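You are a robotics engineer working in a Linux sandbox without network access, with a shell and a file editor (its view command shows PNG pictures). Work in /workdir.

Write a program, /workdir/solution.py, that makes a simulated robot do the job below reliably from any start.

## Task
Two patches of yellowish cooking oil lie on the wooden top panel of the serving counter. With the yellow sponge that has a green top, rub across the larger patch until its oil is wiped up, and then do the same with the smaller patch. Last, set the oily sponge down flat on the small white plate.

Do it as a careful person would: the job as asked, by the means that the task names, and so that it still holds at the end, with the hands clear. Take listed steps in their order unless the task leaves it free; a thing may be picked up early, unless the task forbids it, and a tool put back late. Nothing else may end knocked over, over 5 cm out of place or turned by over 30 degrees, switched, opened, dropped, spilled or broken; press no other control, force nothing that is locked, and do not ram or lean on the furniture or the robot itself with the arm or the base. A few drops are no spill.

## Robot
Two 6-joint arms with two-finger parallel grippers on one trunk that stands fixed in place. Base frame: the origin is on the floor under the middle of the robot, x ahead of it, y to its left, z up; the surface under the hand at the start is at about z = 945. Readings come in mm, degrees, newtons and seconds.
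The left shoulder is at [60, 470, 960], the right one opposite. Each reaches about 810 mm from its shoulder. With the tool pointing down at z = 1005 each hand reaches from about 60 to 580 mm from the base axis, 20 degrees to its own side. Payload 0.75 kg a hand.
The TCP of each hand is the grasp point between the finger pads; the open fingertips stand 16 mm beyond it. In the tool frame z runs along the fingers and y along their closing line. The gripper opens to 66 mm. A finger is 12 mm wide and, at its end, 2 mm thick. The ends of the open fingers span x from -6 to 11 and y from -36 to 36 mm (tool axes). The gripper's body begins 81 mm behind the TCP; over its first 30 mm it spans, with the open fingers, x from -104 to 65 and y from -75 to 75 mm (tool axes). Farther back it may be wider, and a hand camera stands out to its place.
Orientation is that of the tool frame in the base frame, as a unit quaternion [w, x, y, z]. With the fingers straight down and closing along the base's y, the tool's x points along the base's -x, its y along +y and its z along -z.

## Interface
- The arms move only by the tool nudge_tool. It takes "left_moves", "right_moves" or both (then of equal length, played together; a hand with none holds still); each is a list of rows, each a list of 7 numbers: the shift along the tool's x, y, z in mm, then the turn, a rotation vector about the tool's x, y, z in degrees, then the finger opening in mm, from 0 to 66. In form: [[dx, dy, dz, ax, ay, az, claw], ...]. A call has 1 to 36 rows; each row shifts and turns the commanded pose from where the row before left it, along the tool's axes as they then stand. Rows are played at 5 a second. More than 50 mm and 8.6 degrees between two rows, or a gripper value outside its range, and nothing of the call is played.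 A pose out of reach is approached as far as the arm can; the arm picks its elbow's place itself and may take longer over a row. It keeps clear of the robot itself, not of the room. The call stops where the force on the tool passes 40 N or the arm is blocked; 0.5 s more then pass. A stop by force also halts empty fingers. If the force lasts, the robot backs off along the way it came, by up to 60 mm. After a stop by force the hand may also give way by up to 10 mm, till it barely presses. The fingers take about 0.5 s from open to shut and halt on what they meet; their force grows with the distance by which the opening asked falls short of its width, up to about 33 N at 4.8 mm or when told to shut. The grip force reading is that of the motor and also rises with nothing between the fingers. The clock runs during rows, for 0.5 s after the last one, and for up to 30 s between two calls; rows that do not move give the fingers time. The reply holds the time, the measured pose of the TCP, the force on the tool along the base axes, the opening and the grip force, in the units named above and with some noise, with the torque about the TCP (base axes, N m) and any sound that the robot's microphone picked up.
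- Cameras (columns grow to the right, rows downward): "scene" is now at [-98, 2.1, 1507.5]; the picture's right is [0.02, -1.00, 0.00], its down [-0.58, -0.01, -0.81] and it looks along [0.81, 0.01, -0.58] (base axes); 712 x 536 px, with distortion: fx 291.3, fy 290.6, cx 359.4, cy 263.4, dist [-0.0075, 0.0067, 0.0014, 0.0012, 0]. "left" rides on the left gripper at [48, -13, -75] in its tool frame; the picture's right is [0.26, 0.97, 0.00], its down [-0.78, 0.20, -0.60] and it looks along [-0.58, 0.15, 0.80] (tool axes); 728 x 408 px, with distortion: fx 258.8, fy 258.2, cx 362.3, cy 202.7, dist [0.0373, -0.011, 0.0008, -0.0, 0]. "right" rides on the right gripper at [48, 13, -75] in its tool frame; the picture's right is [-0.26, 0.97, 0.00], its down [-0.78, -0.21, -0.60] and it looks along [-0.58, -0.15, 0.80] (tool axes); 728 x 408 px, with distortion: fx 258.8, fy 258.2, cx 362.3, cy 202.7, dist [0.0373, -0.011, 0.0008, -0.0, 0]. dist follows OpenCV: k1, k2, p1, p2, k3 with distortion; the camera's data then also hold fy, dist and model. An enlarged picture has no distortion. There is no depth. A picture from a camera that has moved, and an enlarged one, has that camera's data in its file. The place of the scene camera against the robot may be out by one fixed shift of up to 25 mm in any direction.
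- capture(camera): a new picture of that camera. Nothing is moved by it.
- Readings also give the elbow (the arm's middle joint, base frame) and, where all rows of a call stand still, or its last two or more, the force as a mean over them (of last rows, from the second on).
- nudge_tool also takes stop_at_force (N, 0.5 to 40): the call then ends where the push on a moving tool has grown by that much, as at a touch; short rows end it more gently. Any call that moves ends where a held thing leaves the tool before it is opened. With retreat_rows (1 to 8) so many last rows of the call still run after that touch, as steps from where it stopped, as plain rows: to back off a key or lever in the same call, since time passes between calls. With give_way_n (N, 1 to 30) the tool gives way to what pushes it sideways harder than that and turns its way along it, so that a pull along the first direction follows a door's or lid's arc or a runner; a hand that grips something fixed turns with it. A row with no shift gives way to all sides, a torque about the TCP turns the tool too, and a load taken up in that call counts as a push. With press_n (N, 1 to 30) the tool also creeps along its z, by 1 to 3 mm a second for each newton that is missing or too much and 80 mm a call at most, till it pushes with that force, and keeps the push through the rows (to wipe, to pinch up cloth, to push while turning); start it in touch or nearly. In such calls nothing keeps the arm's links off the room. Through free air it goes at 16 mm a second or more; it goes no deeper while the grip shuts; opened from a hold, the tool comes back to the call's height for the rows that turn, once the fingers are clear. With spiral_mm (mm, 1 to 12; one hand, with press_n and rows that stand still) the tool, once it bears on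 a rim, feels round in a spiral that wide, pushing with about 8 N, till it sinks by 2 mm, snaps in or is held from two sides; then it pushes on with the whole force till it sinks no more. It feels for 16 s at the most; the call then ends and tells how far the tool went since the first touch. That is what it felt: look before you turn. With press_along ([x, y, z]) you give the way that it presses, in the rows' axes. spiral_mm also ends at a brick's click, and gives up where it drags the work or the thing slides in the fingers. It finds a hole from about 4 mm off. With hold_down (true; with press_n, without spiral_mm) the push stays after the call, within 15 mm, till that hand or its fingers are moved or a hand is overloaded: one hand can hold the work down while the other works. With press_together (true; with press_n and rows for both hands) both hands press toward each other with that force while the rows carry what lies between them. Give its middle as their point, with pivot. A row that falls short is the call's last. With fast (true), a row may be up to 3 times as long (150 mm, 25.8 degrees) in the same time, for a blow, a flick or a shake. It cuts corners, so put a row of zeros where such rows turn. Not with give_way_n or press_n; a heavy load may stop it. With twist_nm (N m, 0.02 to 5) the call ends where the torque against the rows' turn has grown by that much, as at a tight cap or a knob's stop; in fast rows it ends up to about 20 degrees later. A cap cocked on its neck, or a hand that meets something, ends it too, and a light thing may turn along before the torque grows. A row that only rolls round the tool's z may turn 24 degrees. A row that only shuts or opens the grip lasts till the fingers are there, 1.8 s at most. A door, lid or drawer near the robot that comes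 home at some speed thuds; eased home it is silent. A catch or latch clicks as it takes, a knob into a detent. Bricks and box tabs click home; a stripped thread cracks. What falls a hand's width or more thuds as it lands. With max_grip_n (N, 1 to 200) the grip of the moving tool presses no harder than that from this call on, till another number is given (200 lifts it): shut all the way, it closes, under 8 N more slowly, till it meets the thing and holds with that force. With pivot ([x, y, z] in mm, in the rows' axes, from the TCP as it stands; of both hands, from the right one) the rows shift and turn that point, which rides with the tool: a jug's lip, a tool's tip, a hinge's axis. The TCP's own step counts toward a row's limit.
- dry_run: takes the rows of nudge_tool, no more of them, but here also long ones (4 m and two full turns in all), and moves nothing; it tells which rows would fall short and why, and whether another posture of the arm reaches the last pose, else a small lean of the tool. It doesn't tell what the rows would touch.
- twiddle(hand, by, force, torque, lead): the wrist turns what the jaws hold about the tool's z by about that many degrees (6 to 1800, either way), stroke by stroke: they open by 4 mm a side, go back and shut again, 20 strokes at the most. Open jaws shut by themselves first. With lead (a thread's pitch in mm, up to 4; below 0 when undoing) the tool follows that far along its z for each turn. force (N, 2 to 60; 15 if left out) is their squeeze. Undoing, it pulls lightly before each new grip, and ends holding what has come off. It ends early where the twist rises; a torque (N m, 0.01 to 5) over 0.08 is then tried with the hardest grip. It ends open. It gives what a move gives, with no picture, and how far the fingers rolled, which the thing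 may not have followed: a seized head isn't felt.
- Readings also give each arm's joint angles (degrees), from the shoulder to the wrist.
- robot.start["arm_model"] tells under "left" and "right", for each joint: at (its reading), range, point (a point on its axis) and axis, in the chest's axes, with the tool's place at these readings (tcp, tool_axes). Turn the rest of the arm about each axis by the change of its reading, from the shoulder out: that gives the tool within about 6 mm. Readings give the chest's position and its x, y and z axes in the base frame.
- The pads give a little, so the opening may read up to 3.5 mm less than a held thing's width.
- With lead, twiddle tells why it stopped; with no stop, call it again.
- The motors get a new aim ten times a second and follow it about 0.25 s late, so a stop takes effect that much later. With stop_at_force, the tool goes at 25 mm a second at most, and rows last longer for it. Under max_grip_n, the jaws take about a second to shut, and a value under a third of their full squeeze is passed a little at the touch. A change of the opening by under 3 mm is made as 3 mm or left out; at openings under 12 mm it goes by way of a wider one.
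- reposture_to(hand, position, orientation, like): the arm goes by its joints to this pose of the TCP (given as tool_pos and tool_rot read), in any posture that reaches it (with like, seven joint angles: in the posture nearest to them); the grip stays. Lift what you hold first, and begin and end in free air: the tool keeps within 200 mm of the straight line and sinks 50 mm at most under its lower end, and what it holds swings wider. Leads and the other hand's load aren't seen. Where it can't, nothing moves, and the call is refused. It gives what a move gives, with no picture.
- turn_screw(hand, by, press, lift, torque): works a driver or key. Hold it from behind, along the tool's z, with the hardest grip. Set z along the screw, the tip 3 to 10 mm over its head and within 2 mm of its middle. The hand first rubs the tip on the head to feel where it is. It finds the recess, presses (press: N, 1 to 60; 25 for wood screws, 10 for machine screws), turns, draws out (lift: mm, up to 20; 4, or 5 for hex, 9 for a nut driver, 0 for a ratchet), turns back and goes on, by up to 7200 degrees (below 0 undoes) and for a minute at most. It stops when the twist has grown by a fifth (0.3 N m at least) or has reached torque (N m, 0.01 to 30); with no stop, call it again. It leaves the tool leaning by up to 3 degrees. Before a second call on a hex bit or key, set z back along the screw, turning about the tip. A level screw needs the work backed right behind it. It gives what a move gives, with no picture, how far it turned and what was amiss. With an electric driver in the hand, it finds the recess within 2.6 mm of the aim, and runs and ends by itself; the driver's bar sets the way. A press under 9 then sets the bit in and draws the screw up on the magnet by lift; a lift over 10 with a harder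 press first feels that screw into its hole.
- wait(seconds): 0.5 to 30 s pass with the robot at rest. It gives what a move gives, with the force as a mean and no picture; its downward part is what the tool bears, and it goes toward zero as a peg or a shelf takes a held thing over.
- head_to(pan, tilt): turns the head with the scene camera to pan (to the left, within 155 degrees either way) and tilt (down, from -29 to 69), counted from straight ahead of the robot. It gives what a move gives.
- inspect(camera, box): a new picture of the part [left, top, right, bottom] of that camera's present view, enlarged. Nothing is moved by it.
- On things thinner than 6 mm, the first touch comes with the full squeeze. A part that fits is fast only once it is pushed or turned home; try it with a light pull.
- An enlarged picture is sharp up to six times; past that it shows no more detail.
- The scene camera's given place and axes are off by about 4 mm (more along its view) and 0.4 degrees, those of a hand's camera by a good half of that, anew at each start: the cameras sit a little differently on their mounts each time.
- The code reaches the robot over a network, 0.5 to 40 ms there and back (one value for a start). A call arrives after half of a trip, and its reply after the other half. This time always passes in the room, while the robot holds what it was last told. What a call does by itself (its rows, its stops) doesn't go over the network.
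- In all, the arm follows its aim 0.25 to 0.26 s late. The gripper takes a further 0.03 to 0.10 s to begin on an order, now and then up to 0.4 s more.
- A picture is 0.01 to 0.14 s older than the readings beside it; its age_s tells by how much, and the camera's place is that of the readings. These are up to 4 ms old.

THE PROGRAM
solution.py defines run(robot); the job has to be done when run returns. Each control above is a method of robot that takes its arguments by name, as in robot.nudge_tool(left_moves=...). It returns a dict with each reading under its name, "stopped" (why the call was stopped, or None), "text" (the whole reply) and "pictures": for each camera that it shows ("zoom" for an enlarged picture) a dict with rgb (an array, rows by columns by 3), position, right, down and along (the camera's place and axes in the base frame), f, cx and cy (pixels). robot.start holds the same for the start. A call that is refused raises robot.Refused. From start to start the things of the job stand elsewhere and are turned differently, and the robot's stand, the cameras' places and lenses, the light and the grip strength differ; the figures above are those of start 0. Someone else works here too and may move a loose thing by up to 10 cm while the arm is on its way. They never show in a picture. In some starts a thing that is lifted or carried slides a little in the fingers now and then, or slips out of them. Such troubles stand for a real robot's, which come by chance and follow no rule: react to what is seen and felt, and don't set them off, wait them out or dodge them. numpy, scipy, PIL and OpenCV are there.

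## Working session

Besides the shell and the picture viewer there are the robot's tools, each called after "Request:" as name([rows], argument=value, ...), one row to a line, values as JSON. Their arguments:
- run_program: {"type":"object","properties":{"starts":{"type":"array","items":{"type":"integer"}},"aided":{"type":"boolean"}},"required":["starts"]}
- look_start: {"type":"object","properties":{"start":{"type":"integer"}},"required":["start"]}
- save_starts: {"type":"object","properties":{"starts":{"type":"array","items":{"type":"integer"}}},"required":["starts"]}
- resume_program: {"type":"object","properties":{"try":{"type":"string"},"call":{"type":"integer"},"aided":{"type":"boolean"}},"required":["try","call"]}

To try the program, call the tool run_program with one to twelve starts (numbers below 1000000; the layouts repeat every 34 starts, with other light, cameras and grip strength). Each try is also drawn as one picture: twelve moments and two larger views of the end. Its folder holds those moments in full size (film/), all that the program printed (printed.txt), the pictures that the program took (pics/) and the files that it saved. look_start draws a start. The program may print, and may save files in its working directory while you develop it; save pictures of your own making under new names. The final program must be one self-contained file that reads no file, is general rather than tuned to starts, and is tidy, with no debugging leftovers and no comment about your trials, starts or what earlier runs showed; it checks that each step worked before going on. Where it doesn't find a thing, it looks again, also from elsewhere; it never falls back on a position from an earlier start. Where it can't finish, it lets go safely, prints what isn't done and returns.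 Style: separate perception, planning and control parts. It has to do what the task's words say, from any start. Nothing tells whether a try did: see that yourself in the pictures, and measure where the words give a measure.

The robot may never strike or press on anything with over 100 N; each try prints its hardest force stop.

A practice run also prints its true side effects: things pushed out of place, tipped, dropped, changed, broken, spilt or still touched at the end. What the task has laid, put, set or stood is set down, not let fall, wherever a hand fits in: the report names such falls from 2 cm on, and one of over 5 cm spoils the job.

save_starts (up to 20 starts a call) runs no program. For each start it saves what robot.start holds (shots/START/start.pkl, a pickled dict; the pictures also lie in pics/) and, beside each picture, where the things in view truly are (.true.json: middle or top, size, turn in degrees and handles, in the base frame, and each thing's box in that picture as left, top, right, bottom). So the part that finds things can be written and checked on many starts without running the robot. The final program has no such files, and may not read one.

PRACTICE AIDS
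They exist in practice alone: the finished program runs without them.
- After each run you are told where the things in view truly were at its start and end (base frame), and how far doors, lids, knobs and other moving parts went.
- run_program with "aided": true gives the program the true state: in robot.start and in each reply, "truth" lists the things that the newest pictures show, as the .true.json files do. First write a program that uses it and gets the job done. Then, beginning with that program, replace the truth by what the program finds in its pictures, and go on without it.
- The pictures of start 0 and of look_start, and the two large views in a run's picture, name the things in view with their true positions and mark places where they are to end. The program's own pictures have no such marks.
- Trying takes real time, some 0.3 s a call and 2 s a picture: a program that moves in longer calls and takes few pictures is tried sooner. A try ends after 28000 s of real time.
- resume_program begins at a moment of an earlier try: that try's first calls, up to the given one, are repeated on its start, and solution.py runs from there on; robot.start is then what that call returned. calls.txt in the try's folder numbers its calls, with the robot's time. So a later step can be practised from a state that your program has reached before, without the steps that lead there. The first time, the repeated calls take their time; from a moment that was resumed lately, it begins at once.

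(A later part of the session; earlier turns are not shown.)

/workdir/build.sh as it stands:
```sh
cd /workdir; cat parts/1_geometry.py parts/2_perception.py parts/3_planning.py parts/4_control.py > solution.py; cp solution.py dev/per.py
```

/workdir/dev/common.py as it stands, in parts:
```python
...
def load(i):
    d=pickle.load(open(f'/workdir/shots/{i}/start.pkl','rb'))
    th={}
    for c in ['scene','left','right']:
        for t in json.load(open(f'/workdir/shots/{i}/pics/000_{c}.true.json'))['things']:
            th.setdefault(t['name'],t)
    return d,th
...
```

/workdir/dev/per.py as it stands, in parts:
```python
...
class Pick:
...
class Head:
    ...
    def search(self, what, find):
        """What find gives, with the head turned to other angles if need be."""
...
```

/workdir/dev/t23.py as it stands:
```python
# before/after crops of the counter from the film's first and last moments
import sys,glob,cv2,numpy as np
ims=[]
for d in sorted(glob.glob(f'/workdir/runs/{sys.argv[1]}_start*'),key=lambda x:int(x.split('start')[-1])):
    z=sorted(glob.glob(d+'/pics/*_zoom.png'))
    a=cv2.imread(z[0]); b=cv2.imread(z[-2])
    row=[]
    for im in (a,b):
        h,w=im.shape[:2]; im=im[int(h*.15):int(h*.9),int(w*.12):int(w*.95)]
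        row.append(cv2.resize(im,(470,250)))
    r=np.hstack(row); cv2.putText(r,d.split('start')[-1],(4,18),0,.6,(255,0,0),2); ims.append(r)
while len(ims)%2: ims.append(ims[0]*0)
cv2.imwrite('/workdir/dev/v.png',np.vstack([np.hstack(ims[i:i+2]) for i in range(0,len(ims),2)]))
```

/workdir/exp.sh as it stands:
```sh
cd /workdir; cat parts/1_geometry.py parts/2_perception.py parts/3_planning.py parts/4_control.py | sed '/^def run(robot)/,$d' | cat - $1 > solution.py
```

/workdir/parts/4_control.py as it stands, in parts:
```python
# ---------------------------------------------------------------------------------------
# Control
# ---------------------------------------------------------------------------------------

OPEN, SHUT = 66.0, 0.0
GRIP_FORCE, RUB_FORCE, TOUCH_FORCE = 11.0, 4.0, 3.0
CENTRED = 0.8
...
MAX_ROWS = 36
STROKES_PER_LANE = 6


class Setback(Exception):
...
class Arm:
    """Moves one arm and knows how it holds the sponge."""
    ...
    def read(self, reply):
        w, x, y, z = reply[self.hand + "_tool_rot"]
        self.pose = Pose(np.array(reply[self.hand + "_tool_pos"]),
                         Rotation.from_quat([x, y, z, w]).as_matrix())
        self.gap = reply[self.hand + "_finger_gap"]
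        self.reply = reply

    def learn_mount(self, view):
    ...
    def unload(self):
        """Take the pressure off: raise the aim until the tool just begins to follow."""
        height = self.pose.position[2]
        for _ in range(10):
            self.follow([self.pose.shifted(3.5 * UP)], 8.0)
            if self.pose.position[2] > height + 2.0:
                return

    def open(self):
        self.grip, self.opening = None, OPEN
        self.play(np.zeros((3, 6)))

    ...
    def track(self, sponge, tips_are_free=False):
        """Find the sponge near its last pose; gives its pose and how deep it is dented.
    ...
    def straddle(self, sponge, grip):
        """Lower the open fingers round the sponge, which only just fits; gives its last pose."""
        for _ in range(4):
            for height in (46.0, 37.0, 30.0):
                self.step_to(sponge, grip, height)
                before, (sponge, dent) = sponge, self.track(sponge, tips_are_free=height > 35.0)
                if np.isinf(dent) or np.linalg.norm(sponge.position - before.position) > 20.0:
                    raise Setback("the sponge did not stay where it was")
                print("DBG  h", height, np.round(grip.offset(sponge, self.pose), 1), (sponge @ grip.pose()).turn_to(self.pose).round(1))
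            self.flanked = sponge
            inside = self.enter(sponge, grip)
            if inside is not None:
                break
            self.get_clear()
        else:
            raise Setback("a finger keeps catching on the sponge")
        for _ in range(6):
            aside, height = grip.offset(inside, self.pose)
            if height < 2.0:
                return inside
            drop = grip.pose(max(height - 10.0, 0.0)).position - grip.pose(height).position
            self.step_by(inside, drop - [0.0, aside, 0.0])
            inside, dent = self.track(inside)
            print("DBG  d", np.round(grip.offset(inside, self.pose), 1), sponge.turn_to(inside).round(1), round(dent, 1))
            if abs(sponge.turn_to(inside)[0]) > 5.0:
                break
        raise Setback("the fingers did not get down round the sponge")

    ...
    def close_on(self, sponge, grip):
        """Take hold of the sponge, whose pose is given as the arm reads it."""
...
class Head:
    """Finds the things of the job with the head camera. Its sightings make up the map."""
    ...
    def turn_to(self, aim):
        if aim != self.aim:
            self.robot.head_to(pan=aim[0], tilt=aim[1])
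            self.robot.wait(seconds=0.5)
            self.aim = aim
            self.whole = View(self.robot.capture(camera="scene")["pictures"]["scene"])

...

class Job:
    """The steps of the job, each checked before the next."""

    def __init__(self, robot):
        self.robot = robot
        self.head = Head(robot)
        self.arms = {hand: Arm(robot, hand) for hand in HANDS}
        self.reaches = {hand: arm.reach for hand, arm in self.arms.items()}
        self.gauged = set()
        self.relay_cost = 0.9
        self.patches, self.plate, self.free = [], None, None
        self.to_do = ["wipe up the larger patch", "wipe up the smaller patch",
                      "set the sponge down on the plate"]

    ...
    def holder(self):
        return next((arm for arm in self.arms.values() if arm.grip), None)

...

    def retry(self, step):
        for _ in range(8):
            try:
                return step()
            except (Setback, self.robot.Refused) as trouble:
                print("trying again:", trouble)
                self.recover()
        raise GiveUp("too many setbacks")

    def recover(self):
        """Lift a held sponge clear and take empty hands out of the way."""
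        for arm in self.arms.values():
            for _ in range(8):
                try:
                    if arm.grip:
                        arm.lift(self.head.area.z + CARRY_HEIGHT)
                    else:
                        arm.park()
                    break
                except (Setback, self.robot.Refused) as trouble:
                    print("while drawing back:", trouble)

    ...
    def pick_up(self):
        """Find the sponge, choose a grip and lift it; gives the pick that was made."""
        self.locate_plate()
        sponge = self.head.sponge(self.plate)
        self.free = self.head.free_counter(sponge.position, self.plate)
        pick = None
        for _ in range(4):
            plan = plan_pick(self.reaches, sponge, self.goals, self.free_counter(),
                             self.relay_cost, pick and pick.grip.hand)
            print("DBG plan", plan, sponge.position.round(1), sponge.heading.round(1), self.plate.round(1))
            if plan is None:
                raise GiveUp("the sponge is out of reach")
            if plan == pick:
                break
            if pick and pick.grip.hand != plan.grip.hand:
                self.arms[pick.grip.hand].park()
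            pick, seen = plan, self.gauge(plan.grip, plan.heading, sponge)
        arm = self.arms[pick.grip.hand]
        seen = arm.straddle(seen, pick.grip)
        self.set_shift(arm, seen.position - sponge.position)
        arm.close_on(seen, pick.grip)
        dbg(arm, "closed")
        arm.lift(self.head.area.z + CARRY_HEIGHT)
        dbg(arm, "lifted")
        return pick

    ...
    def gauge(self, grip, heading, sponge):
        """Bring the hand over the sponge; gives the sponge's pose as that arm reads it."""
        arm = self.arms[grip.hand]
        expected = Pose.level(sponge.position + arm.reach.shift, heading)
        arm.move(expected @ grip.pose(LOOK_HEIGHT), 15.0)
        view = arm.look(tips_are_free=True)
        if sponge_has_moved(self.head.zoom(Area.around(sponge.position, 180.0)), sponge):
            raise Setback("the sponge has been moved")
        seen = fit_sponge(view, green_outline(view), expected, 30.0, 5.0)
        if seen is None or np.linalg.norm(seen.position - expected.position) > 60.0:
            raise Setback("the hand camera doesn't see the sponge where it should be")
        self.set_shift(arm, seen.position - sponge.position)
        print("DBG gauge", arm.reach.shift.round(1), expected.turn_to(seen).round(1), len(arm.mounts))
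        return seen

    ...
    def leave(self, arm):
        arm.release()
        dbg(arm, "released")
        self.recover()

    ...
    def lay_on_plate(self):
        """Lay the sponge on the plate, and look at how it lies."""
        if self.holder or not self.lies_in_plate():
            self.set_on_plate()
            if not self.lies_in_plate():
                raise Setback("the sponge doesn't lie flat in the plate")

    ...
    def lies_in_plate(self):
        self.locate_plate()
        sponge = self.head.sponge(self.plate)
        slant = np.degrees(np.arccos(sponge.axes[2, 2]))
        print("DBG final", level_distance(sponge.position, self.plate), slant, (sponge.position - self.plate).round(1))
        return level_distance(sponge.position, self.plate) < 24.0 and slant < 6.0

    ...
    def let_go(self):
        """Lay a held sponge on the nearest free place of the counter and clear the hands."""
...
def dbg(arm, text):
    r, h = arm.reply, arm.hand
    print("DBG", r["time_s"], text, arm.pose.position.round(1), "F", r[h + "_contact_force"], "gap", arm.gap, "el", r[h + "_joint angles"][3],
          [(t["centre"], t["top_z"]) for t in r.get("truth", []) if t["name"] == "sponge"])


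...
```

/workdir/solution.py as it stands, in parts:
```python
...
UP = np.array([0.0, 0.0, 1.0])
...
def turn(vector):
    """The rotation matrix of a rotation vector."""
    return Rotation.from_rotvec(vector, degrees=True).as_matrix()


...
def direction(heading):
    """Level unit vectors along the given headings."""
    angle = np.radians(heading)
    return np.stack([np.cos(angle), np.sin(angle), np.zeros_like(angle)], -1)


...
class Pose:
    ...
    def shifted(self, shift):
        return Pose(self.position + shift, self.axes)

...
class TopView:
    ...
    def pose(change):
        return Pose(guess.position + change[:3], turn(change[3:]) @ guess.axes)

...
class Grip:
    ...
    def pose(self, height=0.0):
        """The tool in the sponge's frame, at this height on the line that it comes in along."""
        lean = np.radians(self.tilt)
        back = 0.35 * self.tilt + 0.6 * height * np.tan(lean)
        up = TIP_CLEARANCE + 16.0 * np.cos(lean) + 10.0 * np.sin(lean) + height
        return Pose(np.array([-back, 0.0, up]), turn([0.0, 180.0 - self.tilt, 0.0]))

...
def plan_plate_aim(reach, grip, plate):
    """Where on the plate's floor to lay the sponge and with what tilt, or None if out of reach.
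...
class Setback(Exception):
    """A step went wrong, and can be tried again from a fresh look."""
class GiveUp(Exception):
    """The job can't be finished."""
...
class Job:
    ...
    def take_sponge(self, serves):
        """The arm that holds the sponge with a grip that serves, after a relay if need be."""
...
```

```bash
cd /workdir && python3 - <<'EOF'
p='parts/4_control.py'
s=open(p).read()
def rep(a,b,n=1):
    global s
    assert s.count(a)==n,(a,s.count(a))
    s=s.replace(a,b)
rep('''        self.relay_cost = 0.9
''','''        self.relay_cost = 0.9
        self.was_set_on_plate = False
''')
rep('''        arm.close_on(seen, pick.grip)
''','''        arm.close_on(seen, pick.grip)
        self.was_set_on_plate = False
''')
rep('''        if self.holder or not self.lies_in_plate():
''','''        if self.holder or not (self.was_set_on_plate and self.lies_in_plate()):
''')
rep('''(seen.position - expected.position)
        self.leave(arm)
''','''(seen.position - expected.position)
        self.was_set_on_plate = True
        self.leave(arm)
''')
open(p,'w').write(s)
EOF
cat > dev/e11.py <<'EOF'
def run(robot):
    rng = np.random.default_rng(int(abs(robot.start["left_tool_pos"][0] * 1000 + robot.start["right_tool_pos"][1] * 77)))
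    job = Job(robot)
    # the sponge slides in the fingers after a sweep
    sweep, count = Arm.sweep, [0]
    slide_at = set(rng.choice(np.arange(1, 7), 2, replace=False).tolist())
    def sweep_and_slide(self, angles):
        sweep(self, angles)
        count[0] += 1
        if count[0] in slide_at:
            self.unload()
            before = self.pose
            robot.nudge_tool(**{self.hand + "_moves": [[0, 0, 0, 0, 0, 0, 66]] * 3})
            shift = rng.uniform(-9, 9) * direction(self.pose.heading) + rng.uniform(0, 2) * UP
            row = [*map(float, self.pose.axes.T @ shift), 0, float(rng.uniform(-6, 6)), 0, 66]
            robot.nudge_tool(**{self.hand + "_moves": [row, [0, 0, 0, 0, 0, 0, 66]]})
            self.read(robot.nudge_tool(**{self.hand + "_moves": [[0, 0, 0, 0, 0, 0, 0]] * 6}))
            print("FAULT slide", (turn(-before.heading * UP) @ (self.pose.position - before.position)).round(), before.turn_to(self.pose).round())
    Arm.sweep = sweep_and_slide
    # the plate is believed to be elsewhere until the arm is on its way to it
    off = [rng.uniform(20, 100) * direction(rng.uniform(0, 360))]
    aim, carry = Job.plate_aim, Arm.carry
    set_on_plate = Job.set_on_plate
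    near = Head.plate_near
    pending = [False]
    def near_off(self, point, reach):
        found = near(self, point, reach)
        return (found[0] + off[0], found[1]) if found and pending[0] else found
    Head.plate_near = near_off
    first = [True]
    def set_moved(self):
        if first[0] and self.holder:
            first[0] = False
            for _ in range(50):
                if plan_plate_aim(self.holder.reach, self.holder.grip, self.plate + off[0]):
                    break
                off[0] = rng.uniform(20, 100) * direction(rng.uniform(0, 360))
            pending[0] = True
            self.plate = self.plate + off[0]
            print("FAULT plate belief off by", off[0].round())
        return set_on_plate(self)
    Job.set_on_plate = set_moved
    lean_to = Arm.lean_to
    def lean(self, tilt):
        pending[0] = False
        return lean_to(self, tilt)
    Arm.lean_to = lean
    # the sponge is moved after the hand camera has gauged it
    straddle, once = Arm.straddle, [True]
    def straddle_off(self, sponge, grip):
        if once[0]:
            once[0] = False
            d = rng.uniform(8, 60) * direction(rng.uniform(0, 360))
            print("FAULT sponge belief off by", d.round())
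            sponge = sponge.shifted(d)
        return straddle(self, sponge, grip)
    Arm.straddle = straddle_off
    try:
        job.run()
    except GiveUp as reason:
        job.let_go()
        print(f"Stopped: {reason}. Not done: {'; '.join(job.to_do)}.")
    print("DBG" + " " * 3000)
EOF
sh exp.sh dev/e11.py; python3 -c "import ast;ast.parse(open('solution.py').read())"
```

```text
(no output)
```

Request:
run_program(starts=[318,319,320,321,322,323,324,325,326,327,328,329])

```text
start 318: the program ran to its end; ended at 249 s after 188 calls; force stops 0; side effects: none; picture: runs/033_start318/film.png
truly, at the start (base frame, mm): sponge middle [336.0, 260.0, 961.0]; small tea plate middle [578.0, 186.0, 955.0], turned 110.0 degrees; nail brush middle [500.0, -200.0, 962.0], turned -90.0 degrees
truly, at the end (base frame, mm): sponge middle [575.0, 189.0, 967.0]; small tea plate middle [578.0, 186.0, 955.0], turned 110.0 degrees; nail brush middle [500.0, -200.0, 962.0], turned -90.0 degrees

start 319: the program ran to its end; ended at 296 s after 239 calls; force stops 0; side effects: none; picture: runs/033_start319/film.png
truly, at the start (base frame, mm): sponge middle [373.0, 66.0, 961.0]; small tea plate middle [596.0, -177.0, 955.0], turned 45.0 degrees; nail brush middle [550.0, -500.0, 962.0], turned -90.0 degrees
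truly, at the end (base frame, mm): sponge middle [597.0, -176.0, 967.0]; small tea plate middle [596.0, -177.0, 955.0], turned 45.0 degrees; nail brush middle [550.0, -500.0, 962.0], turned -90.0 degrees

start 320: the program ran to its end; ended at 322 s after 245 calls; force stops 0; side effects: none; picture: runs/033_start320/film.png
truly, at the start (base frame, mm): sponge middle [388.0, 164.0, 961.0]; small tea plate middle [556.0, 15.0, 955.0], turned 88.0 degrees; nail brush middle [500.0, -400.0, 962.0], turned -90.0 degrees
truly, at the end (base frame, mm): sponge middle [551.0, 15.0, 967.0]; small tea plate middle [556.0, 15.0, 955.0], turned 88.0 degrees; nail brush middle [500.0, -400.0, 962.0], turned -90.0 degrees

start 321: the program ran to its end; ended at 260 s after 193 calls; force stops 0; side effects: none; picture: runs/033_start321/film.png
truly, at the start (base frame, mm): sponge middle [469.0, 272.0, 961.0]; small tea plate middle [644.0, -23.0, 955.0], turned -88.0 degrees; nail brush middle [650.0, -250.0, 962.0], turned -90.0 degrees
truly, at the end (base frame, mm): sponge middle [643.0, -19.0, 967.0]; small tea plate middle [644.0, -23.0, 955.0], turned -88.0 degrees

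start 322: the program ran to its end; ended at 293 s after 229 calls; force stops 0; side effects: none; picture: runs/033_start322/film.png
truly, at the start (base frame, mm): sponge middle [404.0, 41.0, 961.0]; small tea plate middle [614.0, 5.0, 955.0], turned -131.0 degrees
truly, at the end (base frame, mm): sponge middle [614.0, 9.0, 967.0]; small tea plate middle [614.0, 5.0, 955.0], turned -131.0 degrees; nail brush middle [600.0, -400.0, 962.0], turned -90.0 degrees

start 323: the program ran to its end; ended at 378 s after 304 calls; force stops 0; side effects: none; picture: runs/033_start323/film.png
truly, at the start (base frame, mm): sponge middle [306.0, 229.0, 961.0]; small tea plate middle [500.0, 71.0, 955.0], turned -156.0 degrees; nail brush middle [500.0, -300.0, 962.0], turned -90.0 degrees
truly, at the end (base frame, mm): sponge middle [501.0, 70.0, 967.0]; small tea plate middle [500.0, 71.0, 955.0], turned -156.0 degrees; nail brush middle [500.0, -300.0, 962.0], turned -90.0 degrees

start 324: the program ran to its end; ended at 356 s after 271 calls; force stops 0; side effects: none; picture: runs/033_start324/film.png
truly, at the start (base frame, mm): sponge middle [442.0, -41.0, 961.0]; small tea plate middle [544.0, -245.0, 955.0], turned 179.0 degrees; nail brush middle [550.0, -500.0, 962.0], turned -90.0 degrees
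truly, at the end (base frame, mm): sponge middle [551.0, -249.0, 968.0]; small tea plate middle [544.0, -245.0, 955.0], turned 179.0 degrees; nail brush middle [550.0, -500.0, 962.0], turned -90.0 degrees

start 325: the program ran to its end; ended at 286 s after 207 calls; force stops 0; side effects: none; picture: runs/033_start325/film.png
truly, at the start (base frame, mm): sponge middle [311.0, 168.0, 961.0]; small tea plate middle [543.0, -202.0, 955.0], turned -165.0 degrees; nail brush middle [500.0, -400.0, 962.0], turned -90.0 degrees
truly, at the end (base frame, mm): sponge middle [535.0, -202.0, 967.0]; small tea plate middle [543.0, -202.0, 955.0], turned -165.0 degrees; nail brush middle [500.0, -400.0, 962.0], turned -90.0 degrees

start 326: the program ran to its end; ended at 242 s after 186 calls; force stops 0; side effects: none; picture: runs/033_start326/film.png
truly, at the start (base frame, mm): sponge middle [347.0, 10.0, 961.0]; small tea plate middle [570.0, -167.0, 955.0], turned 105.0 degrees; nail brush middle [550.0, -450.0, 962.0], turned -90.0 degrees
truly, at the end (base frame, mm): sponge middle [574.0, -164.0, 967.0]; small tea plate middle [570.0, -167.0, 955.0], turned 105.0 degrees; nail brush middle [550.0, -450.0, 962.0], turned -90.0 degrees

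start 327: the program ran to its end; ended at 255 s after 220 calls; force stops 0; side effects: none; picture: runs/033_start327/film.png
truly, at the start (base frame, mm): sponge middle [300.0, 134.0, 961.0]; small tea plate middle [540.0, 31.0, 955.0], turned 19.0 degrees; nail brush middle [500.0, -300.0, 962.0], turned -90.0 degrees
truly, at the end (base frame, mm): sponge middle [542.0, 26.0, 967.0]; small tea plate middle [540.0, 31.0, 955.0], turned 19.0 degrees; nail brush middle [500.0, -300.0, 962.0], turned -90.0 degrees

start 328: the program ran to its end; ended at 323 s after 241 calls; force stops 0; side effects: none; picture: runs/033_start328/film.png
truly, at the start (base frame, mm): sponge middle [298.0, 247.0, 961.0]; small tea plate middle [558.0, 105.0, 955.0], turned -129.0 degrees; nail brush middle [500.0, -300.0, 962.0], turned -90.0 degrees
truly, at the end (base frame, mm): sponge middle [561.0, 106.0, 967.0]; small tea plate middle [558.0, 105.0, 955.0], turned -129.0 degrees; nail brush middle [500.0, -300.0, 962.0], turned -90.0 degrees

start 329: the program ran to its end; ended at 429 s after 355 calls; force stops 0; side effects: none; picture: runs/033_start329/film.png
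truly, at the start (base frame, mm): sponge middle [556.0, 53.0, 961.0]; small tea plate middle [702.0, -114.0, 955.0], turned 171.0 degrees; nail brush middle [600.0, -400.0, 962.0], turned -90.0 degrees
truly, at the end (base frame, mm): sponge middle [695.0, -116.0, 967.0]; small tea plate middle [702.0, -114.0, 955.0], turned 171.0 degrees; nail brush middle [600.0, -400.0, 962.0], turned -90.0 degrees
```

```bash
cd /workdir && sh build.sh; cd dev; python3 s2.py 033; python3 t23.py 033
```

```text
start318 l30 <<FAULT sponge belief off by [-37. -18.   0.]>> <<trying again: the sponge did not stay where it was>> l30 e4 ~ <<FAULT slide [1. 4. 8.] [-0.  2. -0.]>> ~ ~ left [0, 0] OK ~ <<FAULT slide [-5.  4.  1.] [-0.  6. -0.]>> ~ ~ left [0, 0] OK <<FAULT plate belief off by [-36.  88.   0.]>> plate doubt None <<trying again: the plate has been moved>> plate doubt (array([571.06896124, 184.39522858, 942.07236452]), np.float64(84.83111962586646)) held [ 6.5 -8.3 0. ] [0. 0. 6.] held [2. 2.1 0. ] [0. 0. 6.] r4 final 5 1.2 OK | h (1, 9) gap (28.3, 33.4)
start319 l38R <<FAULT sponge belief off by [-17. -14.   0.]>> <<trying again: the sponge did not stay where it was>> l38R e5 r7 r30 e6 ~ ~ ~ left [0, 0] OK <<FAULT slide [5. 2. 6.] [0. 1. 0.]>> ~ ~ <<FAULT slide [3. 3. 3.] [-0. -1.  0.]>> ~ left [0, 0] OK <<FAULT plate belief off by [-77.  12.   0.]>> <<trying again: the plate has been moved>> plate doubt (array([ 588.96932444, -171.61999782, 944.60059437]), np.float64(84.81791739512852)) held [ 0.4 -4. 0. ] [0. 0. 6.] r4 final 1 0.6 OK | h (-4, 8) gap (27.0, 33.0)
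start320 l30R <<FAULT sponge belief off by [42. 16.  0.]>> <<trying again: the sponge did not stay where it was>> l30R e4 r6 r38 e3 <<FAULT slide [-6.  3.  2.] [-0.  2. -0.]>> ~ ~ ~ left [0, 0] OK <<FAULT slide [2. 3. 8.] [-1.  3.  0.]>> ~ ~ ~ left [0, 0] OK <<FAULT plate belief off by [ 42. -31.   0.]>> <<trying again: the plate has been moved>> plate doubt (array([565.11657961, 18.26082126, 926.46205604]), np.float64(85.35196411858614)) held [17.5 9.6 0. ] [0. 0. 6.] held [1.2 1.9 0. ] [0. 0. 6.] r5 final 5 0.3 OK | h (-2, 6) gap (26.9, 32.5)
start321 l30R l45 l50 <<FAULT sponge belief off by [19. 30.  0.]>> <<trying again: the sponge did not stay where it was>> l50 e4 ~ ~ <<FAULT slide [-7.  5.  3.] [-1. -3. -0.]>> ~ left [0, 0] OK ~ <<FAULT slide [  1.  10. -10.] [-1. -3.  0.]>> ~ ~ left [0, 0] OK <<FAULT plate belief off by [-70. -46.   0.]>> <<trying again: the plate has been moved>> plate doubt (array([632.86941943, -30.17785285, 946.88167302]), np.float64(84.25153507234944)) held [ 20.8 -12. 0. ] [-12.9 11.1 6. ] r6 final 5 0.5 OK | h (-11, 0) gap (26.9, 33.4)
start322 r45 <<FAULT sponge belief off by [-13.  -4.   0.]>> e6 ~ ~ <<FAULT slide [-6.  6.  5.] [-1.  5. -0.]>> ~ left [0, 0] OK <<FAULT slide [8. 2. 9.] [-0.  2.  0.]>> ~ <<trying again: the sponge slipped out of the fingers>> r45 e9 ~ ~ ~ left [0, 0] OK <<FAULT plate belief off by [ -3. -33.   0.]>> <<trying again: the plate has been moved>> plate doubt (array([616.91983775, -6.14028416, 941.40269683]), np.float64(84.84502629421493)) held [5.1 6.9 0. ] [-2.3 -2. 6. ] r6 final 4 0.8 OK | h (-1, 7) gap (30.0, 33.6)
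start323 l38 <<FAULT sponge belief off by [ 41. -32.   0.]>> <<trying again: the sponge did not stay where it was>> l38 stuck False stuck False stuck False e12 ~ <<FAULT slide [ 7.  6. 10.] [-0.  4.  0.]>> ~ ~ left [0, 0] OK ~ ~ <<FAULT slide [1. 7. 2.] [-1.  4. -0.]>> ~ <<trying again: the sponge slipped out of the fingers>> l38 e4 plate doubt None ~ ~ ~ left [0, 0] OK <<FAULT plate belief off by [-52.  40.   0.]>> <<trying again: the plate has been moved>> plate doubt (array([506.35159548, 67.52131344, 942.55978305]), np.float64(85.47236193227639)) held [ 2.4 -3.7 0. ] [0. 0. 6.] r19 final 1 1.2 OK | h (-3, 13) gap (25.7, 33.9)
start324 r30 <<FAULT sponge belief off by [-15.   2.   0.]>> e15 ~ <<FAULT slide [11.  3.  4.] [-0. -6. -0.]>> ~ <<FAULT slide [4. 3. 9.] [-0.  0. -0.]>> ~ <<trying again: the sponge slipped out of the fingers>> r30 e3 ~ ~ ~ left [26, 0] left [0, 0] OK ~ ~ ~ left [0, 0] OK <<FAULT plate belief off by [-58.  78.   0.]>> <<trying again: the plate has been moved>> plate doubt (array([ 558.54464921, -230.77273221, 938.03339844]), np.float64(84.78662580324817)) held [-6.6 6.7 0. ] [0. 0. 6.] held [2.5 4.2 0. ] [0. 0. 6.] r6 final 7 0.8 OK | h (0, 2) gap (31.1, 33.3)
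start325 r45 r38 <<FAULT sponge belief off by [-45.  12.   0.]>> <<trying again: the sponge did not stay where it was>> r38 e7 <<FAULT slide [-5.  3. -2.] [-0.  2.  0.]>> ~ <<FAULT slide [-2.  3. -0.] [-0. -4.  0.]>> ~ ~ left [0, 0] OK ~ ~ ~ left [0, 0] OK <<FAULT plate belief off by [-21.   5.   0.]>> <<trying again: the plate has been moved>> plate doubt (array([ 551.13914722, -192.55735848, 928.92133547]), np.float64(85.08612884763603)) held [20.7 5. 0. ] [0. 0. 6.] held [-2.4 0.6 0. ] [0. 0. 6.] r7 final 9 0.8 OK | h (-12, -3) gap (27.8, 34.8)
start326 r30 <<FAULT sponge belief off by [-37. -46.   0.]>> lost <<trying again: the sponge did not stay where it was>> r30 e8 <<FAULT slide [6. 2. 8.] [-0. -1. -0.]>> ~ <<FAULT slide [-3.  4. -0.] [-1.  1. -0.]>> ~ ~ left [0, 0] OK ~ ~ ~ left [0, 0] OK <<FAULT plate belief off by [-42. -26.   0.]>> <<trying again: the plate has been moved>> plate doubt (array([ 576.0808332 , -175.64056775, 940.45668616]), np.float64(85.35249436171362)) held [ 2.9 -0.6 0. ] [0. 0. 6.] r6 final 4 0.7 OK | h (-2, 6) gap (27.6, 34.3)
start327 l38 <<FAULT sponge belief off by [39. 35.  0.]>> <<trying again: the sponge did not stay where it was>> l38 e16 <<FAULT slide [-5.  4. -4.] [-0. -1. -0.]>> ~ <<FAULT slide [1. 2. 2.] [ 0. -4. -0.]>> ~ ~ left [0, 0] OK ~ ~ ~ left [0, 0] OK <<FAULT plate belief off by [ 10. -34.   0.]>> <<trying again: the plate has been moved>> plate doubt (array([546.3683812 , 39.39932579, 932.17594236]), np.float64(85.18050655153469)) held [ 5.8 -5.4 0. ] [0. 0. 6.] r12 final 5 0.7 OK | h (-3, 3) gap (34.5, 36.7)
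start328 l38 l45 <<FAULT sponge belief off by [-16.  -1.   0.]>> e5 ~ <<FAULT slide [4. 4. 9.] [-1.  3. -0.]>> ~ ~ left [0, 0] OK <<FAULT slide [-4.  9.  9.] [-1.  5. -0.]>> ~ <<trying again: the sponge slipped out of the fingers>> l45 e12 ~ ~ ~ left [0, 0] OK <<FAULT plate belief off by [97. -7.  0.]>> plate doubt None <<trying again: the plate has been moved>> plate doubt (array([547.78283376, 107.08520869, 934.58345481]), np.float64(85.08433397228738)) held [ 3.9 -0.2 0. ] [0. 0. 6.] r5 final 2 0.5 OK | h (-4, 7) gap (27.2, 33.6)
start329 l45R <<FAULT sponge belief off by [ 19. -20.   0.]>> <<trying again: the sponge did not stay where it was>> l45R l50R e6 r6 r30 r45 e8 ~ <<FAULT slide [-6.  4.  2.] [-0. -0. -0.]>> ~ ~ left [0, 0] OK ~ <<FAULT slide [-0.  2.  5.] [-0. -3. -0.]>> ~ <<trying again: the sponge slipped out of the fingers>> r45 e4 ~ ~ ~ left [0, 0] OK <<FAULT plate belief off by [-41.  67.   0.]>> <<trying again: the plate has been moved>> plate doubt (array([ 697.99649749, -120.54103577, 944.94231557]), np.float64(84.84313802414684)) held [20. -3.7 0. ] [-0.9 -0.5 6. ] held [ 0.9 -1.2 0. ] [-0.9 -0.5 6. ] stuck False stuck False r14 final 8 0.5 OK | h (1, 13) gap (29.3, 32.4)
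```

View /workdir/dev/v.png

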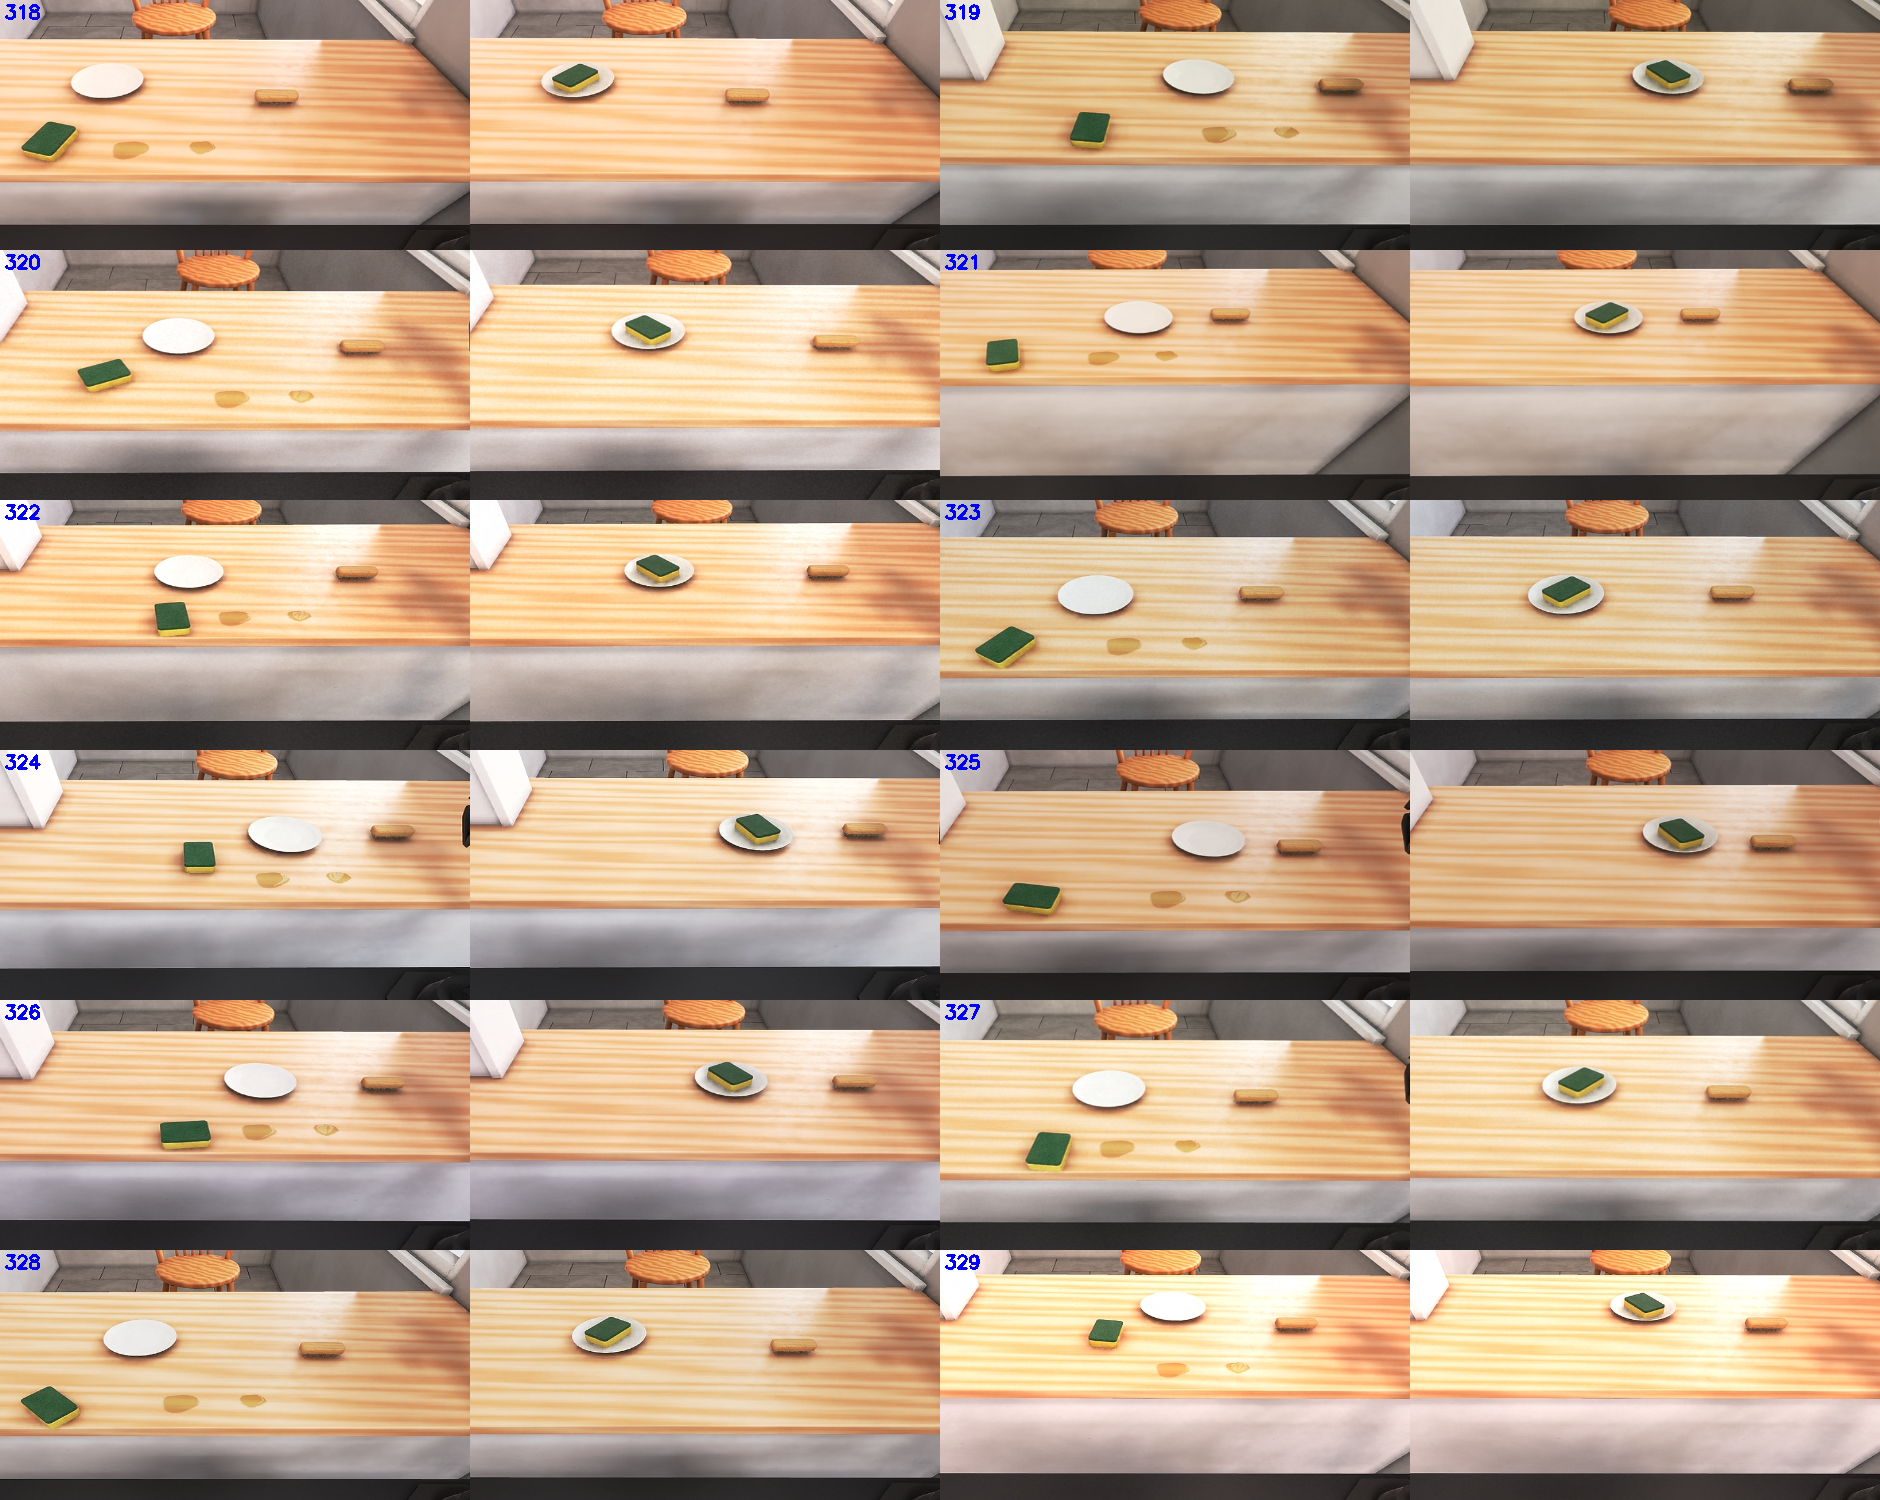

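```bash
cd /workdir/dev && python3 - <<'EOF'
import pickle,glob,re,numpy as np,json,os
L=pickle.load(open('layouts.pkl','rb'))
print(type(L), len(L))
k=list(L)[0] if isinstance(L,dict) else 0
print(L[k])
print(sorted(os.listdir('/workdir/shots'),key=int))
EOF
```

```text
<class 'dict'> 34
{'big': array([323.02635659,  12.70387597, 968.        ]), 'small': array([ 326.02635659, -124.29612403,  968.        ]), 'sponge': array([356., 199., 968.]), 'yaw': np.float64(-173.58915997976754), 'plate': array([543., -51., 975.])}
['0', '1', '2', '3', '4', '5', '6', '7', '8', '9', '10', '11', '12', '13', '14', '15', '16', '17', '18', '19', '20', '21', '22', '23', '24', '25', '26', '27', '28', '29', '30', '31', '32', '33', '34', '35', '36', '37', '38', '39']
```

```bash
cd /workdir/dev && python3 - <<'EOF'
import pickle,glob,re,numpy as np,json,os
L=pickle.load(open('layouts.pkl','rb'))
res=[]
for f in sorted(glob.glob('/workdir/runs/*_start*/printed.txt')):
    t=open(f).read()
    if 'FAULT sponge belief' in t and '032_' in f: t=t[t.index('trying again'):]
    m=re.search(r"DBG plan Pick.*?\) \[([^\]]*)\] (\S+) \[([^\]]*)\]",t)
    if not m: continue
    n=int(f.split('start')[1].split('/')[0]); lay=L[n%34]
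    s=np.array(m[1].split(),float); p=np.array(m[3].split(),float)
    d=(s-p)[:2]-(lay['sponge']-lay['plate'])[:2]
    dy=(float(m[2])-lay['yaw']+90)%180-90
    res.append((np.linalg.norm(d),f.split('/')[-2],d.round(),round(dy)))
print(len(res), len({r[1].split('start')[1] for r in res}))
for r in sorted(res,key=lambda r:-r[0])[:8]: print(r)
EOF
```

```text
118 98
(np.float64(10.590561835898958), '012_start7', array([-10.,  -2.]), 0)
(np.float64(8.452810183601725), '012_start1', array([-8.,  2.]), -1)
(np.float64(7.446475676452631), '012_start0', array([-7., -2.]), 0)
(np.float64(4.801041553663156), '020_start117', array([-4., -3.]), 0)
(np.float64(4.4598206241956015), '033_start321', array([-3., -3.]), 0)
(np.float64(4.201190307519966), '019_start107', array([-3., -3.]), 1)
(np.float64(3.9698866482558377), '013_start13', array([-3., -3.]), 0)
(np.float64(3.6400549446402963), '031_start213', array([-3., -2.]), 0)
```

```bash
cd /workdir && cp -r parts dev/parts_v24_dbg && cat > dev/e12.py <<'EOF'
def run(robot):
    rng = np.random.default_rng(int(abs(robot.start["left_tool_pos"][0] * 1000 + robot.start["right_tool_pos"][1] * 77)))
    job = Job(robot)
    mode = int(rng.integers(0, 3))
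    print("FAULT mode", mode)
    if mode == 0:      # gives up with the sponge on the counter, in the middle of wiping
        sweep = Arm.sweep
        def bad(self, angles):
            sweep(self, angles[:1])
            raise GiveUp("injected")
        Arm.sweep = bad
    elif mode == 1:    # the plate is lost from sight with the sponge in hand
        wipe = Job.wipe
        def blind(self):
            self.take_sponge(lambda arm: True)
            Head.plate_near = lambda *a: None
            return wipe(self)
        Job.wipe = blind
    else:              # a stop while the fingers are drawn out
        Job.wipe = lambda self: self.take_sponge(lambda arm: True)
        hoist, n = Arm.hoist, [0]
        def stop(self, rise):
            hoist(self, rise)
            if self.flanked and job.was_set_on_plate:
                n[0] += 1
                if n[0] == 2:
                    raise Setback("injected stop")
        Arm.hoist = stop
    try:
        job.run()
    except GiveUp as reason:
        job.let_go()
        print(f"Stopped: {reason}. Not done: {'; '.join(job.to_do)}.")
    print("DBG" + " " * 3000)
EOF
sh exp.sh dev/e12.py; python3 -c "import ast;ast.parse(open('solution.py').read())"
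```

```text
(no output)
```

Request:
run_program(starts=[330,331,332,333,334,335,336,337])

```text
start 330: the program ran to its end; ended at 111 s after 147 calls; force stops 0; side effects: none; picture: runs/034_start330/film.png
truly, at the start (base frame, mm): sponge middle [356.0, 208.0, 961.0]; small tea plate middle [489.0, -66.0, 955.0], turned 10.0 degrees; nail brush middle [500.0, -300.0, 962.0], turned -90.0 degrees
truly, at the end (base frame, mm): sponge middle [296.0, 114.0, 961.0]; small tea plate middle [489.0, -66.0, 955.0], turned 10.0 degrees; nail brush middle [500.0, -300.0, 962.0], turned -90.0 degrees

start 331: the program ran to its end; ended at 131 s after 155 calls; force stops 0; side effects: sponge was laid on the spill, not wiped over it; picture: runs/034_start331/film.png
truly, at the start (base frame, mm): sponge middle [413.0, 93.0, 961.0]; small tea plate middle [565.0, -38.0, 955.0], turned -92.0 degrees; nail brush middle [500.0, -450.0, 962.0], turned -90.0 degrees
truly, at the end (base frame, mm): sponge middle [413.0, -225.0, 961.0]; small tea plate middle [565.0, -38.0, 955.0], turned -92.0 degrees; nail brush middle [500.0, -450.0, 962.0], turned -90.0 degrees

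start 332: the program ran to its end; ended at 98 s after 116 calls; force stops 0; side effects: sponge was laid on the spill, not wiped over it; picture: runs/034_start332/film.png
truly, at the start (base frame, mm): sponge middle [504.0, 268.0, 961.0]; small tea plate middle [701.0, 130.0, 955.0], turned 162.0 degrees; nail brush middle [650.0, -250.0, 962.0], turned -90.0 degrees
truly, at the end (base frame, mm): sponge middle [655.0, 342.0, 961.0]; small tea plate middle [701.0, 130.0, 955.0], turned 162.0 degrees

start 333: the program ran to its end; ended at 164 s after 205 calls; force stops 0; side effects: sponge was laid on the spill, not wiped over it; picture: runs/034_start333/film.png
truly, at the start (base frame, mm): sponge middle [415.0, 59.0, 961.0]; small tea plate middle [610.0, -248.0, 955.0], turned 158.0 degrees; nail brush middle [550.0, -500.0, 962.0], turned -90.0 degrees
truly, at the end (base frame, mm): sponge middle [342.0, -79.0, 961.0]; small tea plate middle [610.0, -248.0, 955.0], turned 158.0 degrees; nail brush middle [550.0, -500.0, 962.0], turned -90.0 degrees

start 334: the program ran to its end; ended at 61 s after 75 calls; force stops 0; side effects: sponge was laid on the spill, not wiped over it; picture: runs/034_start334/film.png
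truly, at the start (base frame, mm): sponge middle [328.0, 217.0, 961.0]; small tea plate middle [533.0, 28.0, 955.0], turned 124.0 degrees; nail brush middle [500.0, -300.0, 962.0], turned -90.0 degrees
truly, at the end (base frame, mm): sponge middle [528.0, 30.0, 967.0]; small tea plate middle [533.0, 28.0, 955.0], turned 124.0 degrees; nail brush middle [500.0, -300.0, 962.0], turned -90.0 degrees

start 335: the program ran to its end; ended at 126 s after 145 calls; force stops 0; side effects: sponge was laid on the spill, not wiped over it; picture: runs/034_start335/film.png
truly, at the start (base frame, mm): sponge middle [364.0, -6.0, 961.0]; small tea plate middle [561.0, -34.0, 955.0], turned -23.0 degrees; nail brush middle [550.0, -450.0, 962.0], turned -90.0 degrees
truly, at the end (base frame, mm): sponge middle [565.0, -31.0, 967.0]; small tea plate middle [561.0, -34.0, 955.0], turned -23.0 degrees; nail brush middle [550.0, -450.0, 962.0], turned -90.0 degrees

start 336: the program ran to its end; ended at 141 s after 149 calls; force stops 0; side effects: none; picture: runs/034_start336/film.png
truly, at the start (base frame, mm): sponge middle [380.0, 30.0, 961.0]; small tea plate middle [530.0, -169.0, 955.0], turned 152.0 degrees; nail brush middle [500.0, -400.0, 962.0], turned -90.0 degrees
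truly, at the end (base frame, mm): sponge middle [294.0, 27.0, 961.0]; small tea plate middle [530.0, -169.0, 955.0], turned 152.0 degrees; nail brush middle [500.0, -400.0, 962.0], turned -90.0 degrees

start 337: the program ran to its end; ended at 73 s after 87 calls; force stops 0; side effects: sponge was laid on the spill, not wiped over it; picture: runs/034_start337/film.png
truly, at the start (base frame, mm): sponge middle [429.0, 269.0, 961.0]; small tea plate middle [585.0, 22.0, 955.0], turned -143.0 degrees; nail brush middle [500.0, -200.0, 962.0], turned -90.0 degrees
truly, at the end (base frame, mm): sponge middle [407.0, 355.0, 961.0]; small tea plate middle [585.0, 22.0, 955.0], turned -143.0 degrees; nail brush middle [500.0, -200.0, 962.0], turned -90.0 degrees
```

```bash
cd /workdir && sh build.sh; cd dev; python3 s2.py 034
```

```text
start330 <<FAULT mode 0>> l45 e25 <<Stopped: injected. Not done: wipe up the larger patch; wipe up the smaller patch; set the sponge down on the plate.>> | h (10, 10) gap (32.1, 32.1)
start331 <<FAULT mode 1>> l30R e7 r7 r30 e4 plate doubt None plate doubt None plate doubt None plate doubt None plate doubt None <<Stopped: could not find the plate. Not done: wipe up the larger patch; wipe up the smaller patch; set the sponge down on the plate.>> | h (-1, -1) gap (32.7, 32.7)
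start332 <<FAULT mode 1>> l45 l50 e9 plate doubt None plate doubt None plate doubt None plate doubt None plate doubt None <<Stopped: could not find the plate. Not done: wipe up the larger patch; wipe up the smaller patch; set the sponge down on the plate.>> | h [] gap []
start333 <<FAULT mode 0>> l30R l38R l30R stuck False e16 r15 r30 e8 plate doubt None <<Stopped: injected. Not done: wipe up the larger patch; wipe up the smaller patch; set the sponge down on the plate.>> | h (4, 6) gap (31.9, 33.2)
start334 <<FAULT mode 2>> l38 e4 OK OK held [-2.8 1.1 0. ] [0. 0. 6.] <<trying again: injected stop>> final 6 0.7 OK | h (10, 10) gap (33.4, 33.4)
start335 <<FAULT mode 2>> l38R e4 r7 r38 e7 OK OK held [6.4 2.8 0. ] [0. 0. 6.] <<trying again: injected stop>> final 3 0.8 OK | h (-6, -3) gap (32.7, 35.7)
start336 <<FAULT mode 0>> l30R e5 r7 r30 e8 plate doubt None <<Stopped: injected. Not done: wipe up the larger patch; wipe up the smaller patch; set the sponge down on the plate.>> | h (-5, 0) gap (33.5, 33.8)
start337 <<FAULT mode 1>> l38 e4 plate doubt None plate doubt None plate doubt None plate doubt None plate doubt None <<Stopped: could not find the plate. Not done: wipe up the larger patch; wipe up the smaller patch; set the sponge down on the plate.>> | h [] gap []
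```

```bash
cd /workdir && python3 - <<'EOF'
import re
p='parts/4_control.py'
s=open(p).read()
def rep(a,b,n=1):
    global s
    assert s.count(a)==n,(a,s.count(a))
    s=s.replace(a,b)
s=re.sub(r'def dbg\(.*?\n\n\n','',s,flags=re.S)
s=''.join(l for l in s.splitlines(True) if 'DBG' not in l and not l.strip().startswith('dbg('))
rep('''        self.reply = reply
''','')
rep('''            inside, dent = self.track(inside)
''','''            inside, _ = self.track(inside)
''')
rep('''STROKES_PER_LANE = 6
''','''STROKES_PER_LANE = 6
ATTEMPTS = 10
''')
rep('''    def retry(self, step):
        for _ in range(8):
''','''    def retry(self, step):
        for _ in range(ATTEMPTS):
''')
rep('''        for arm in self.arms.values():
            for _ in range(8):
''','''        for arm in self.arms.values():
            for _ in range(ATTEMPTS):
''')
rep('''class Job:
''','''# ---------------------------------------------------------------------------------------
# The job
# ---------------------------------------------------------------------------------------

class Job:
''')
open(p,'w').write(s)
EOF
sh build.sh; grep -n "DBG\|dbg\|truth" solution.py; awk 'length>100{print FILENAME": "FNR": "length}' solution.py; python3 -m pyflakes solution.py 2>&1 | head; python3 -m pycodestyle --max-line-length=100 solution.py 2>&1 | head -20; python3 - <<'EOF'
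import ast,re
src=open('/workdir/solution.py').read()
t=ast.parse(src)
names=[n.name for n in ast.walk(t) if isinstance(n,(ast.FunctionDef,ast.ClassDef))]
names+=[x.id for n in t.body if isinstance(n,ast.Assign) for tg in n.targets for x in ast.walk(tg) if isinstance(x,ast.Name)]
for n in sorted(set(names)):
    if len(re.findall(r'\b'+n+r'\b',src))<2: print('unused',n)
attrs=set(re.findall(r'self\.(\w+)\b[^=\n]*= ',src))
for a in attrs:
    if len(re.findall(r'\.'+a+r'\b',src))<2: print('attr',a)
for f in ast.walk(t):
    if isinstance(f,ast.FunctionDef):
        st={x.id for x in ast.walk(f) if isinstance(x,ast.Name) and isinstance(x.ctx,ast.Store)}|{a.arg for a in f.args.args}
        ld={x.id for x in ast.walk(f) if isinstance(x,ast.Name) and isinstance(x.ctx,ast.Load)}
        u=st-ld-{'_','self'}
        if u: print(f.name,u)
EOF
grep -n -B3 "^# -----" solution.py | head -80; wc -l solution.py
```

```text
python3.13: No module named pyflakes
python3.13: No module named pycodestyle
unused __matmul__
21-UP = np.array([0.0, 0.0, 1.0])
22-
23-
24:# ---------------------------------------------------------------------------------------
25-# Geometry
26:# ---------------------------------------------------------------------------------------
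--
136-                         for y in (self.low[1], self.high[1])])
137-
138-
139:# ---------------------------------------------------------------------------------------
140-# Perception
141:# ---------------------------------------------------------------------------------------
--
482-    return (tool.inverse() @ view.pose).shifted(fit.x)
483-
484-
485:# ---------------------------------------------------------------------------------------
486-# Planning
487:# ---------------------------------------------------------------------------------------
--
766-
767-
768-
769:# ---------------------------------------------------------------------------------------
770-# Control
771:# ---------------------------------------------------------------------------------------
--
1170-        return FreeCounter(*find_free_counter(self.zoom(self.area), self.area, sponge, plate))
1171-
1172-
1173:# ---------------------------------------------------------------------------------------
1174-# The job
1175:# ---------------------------------------------------------------------------------------
1461 solution.py
```

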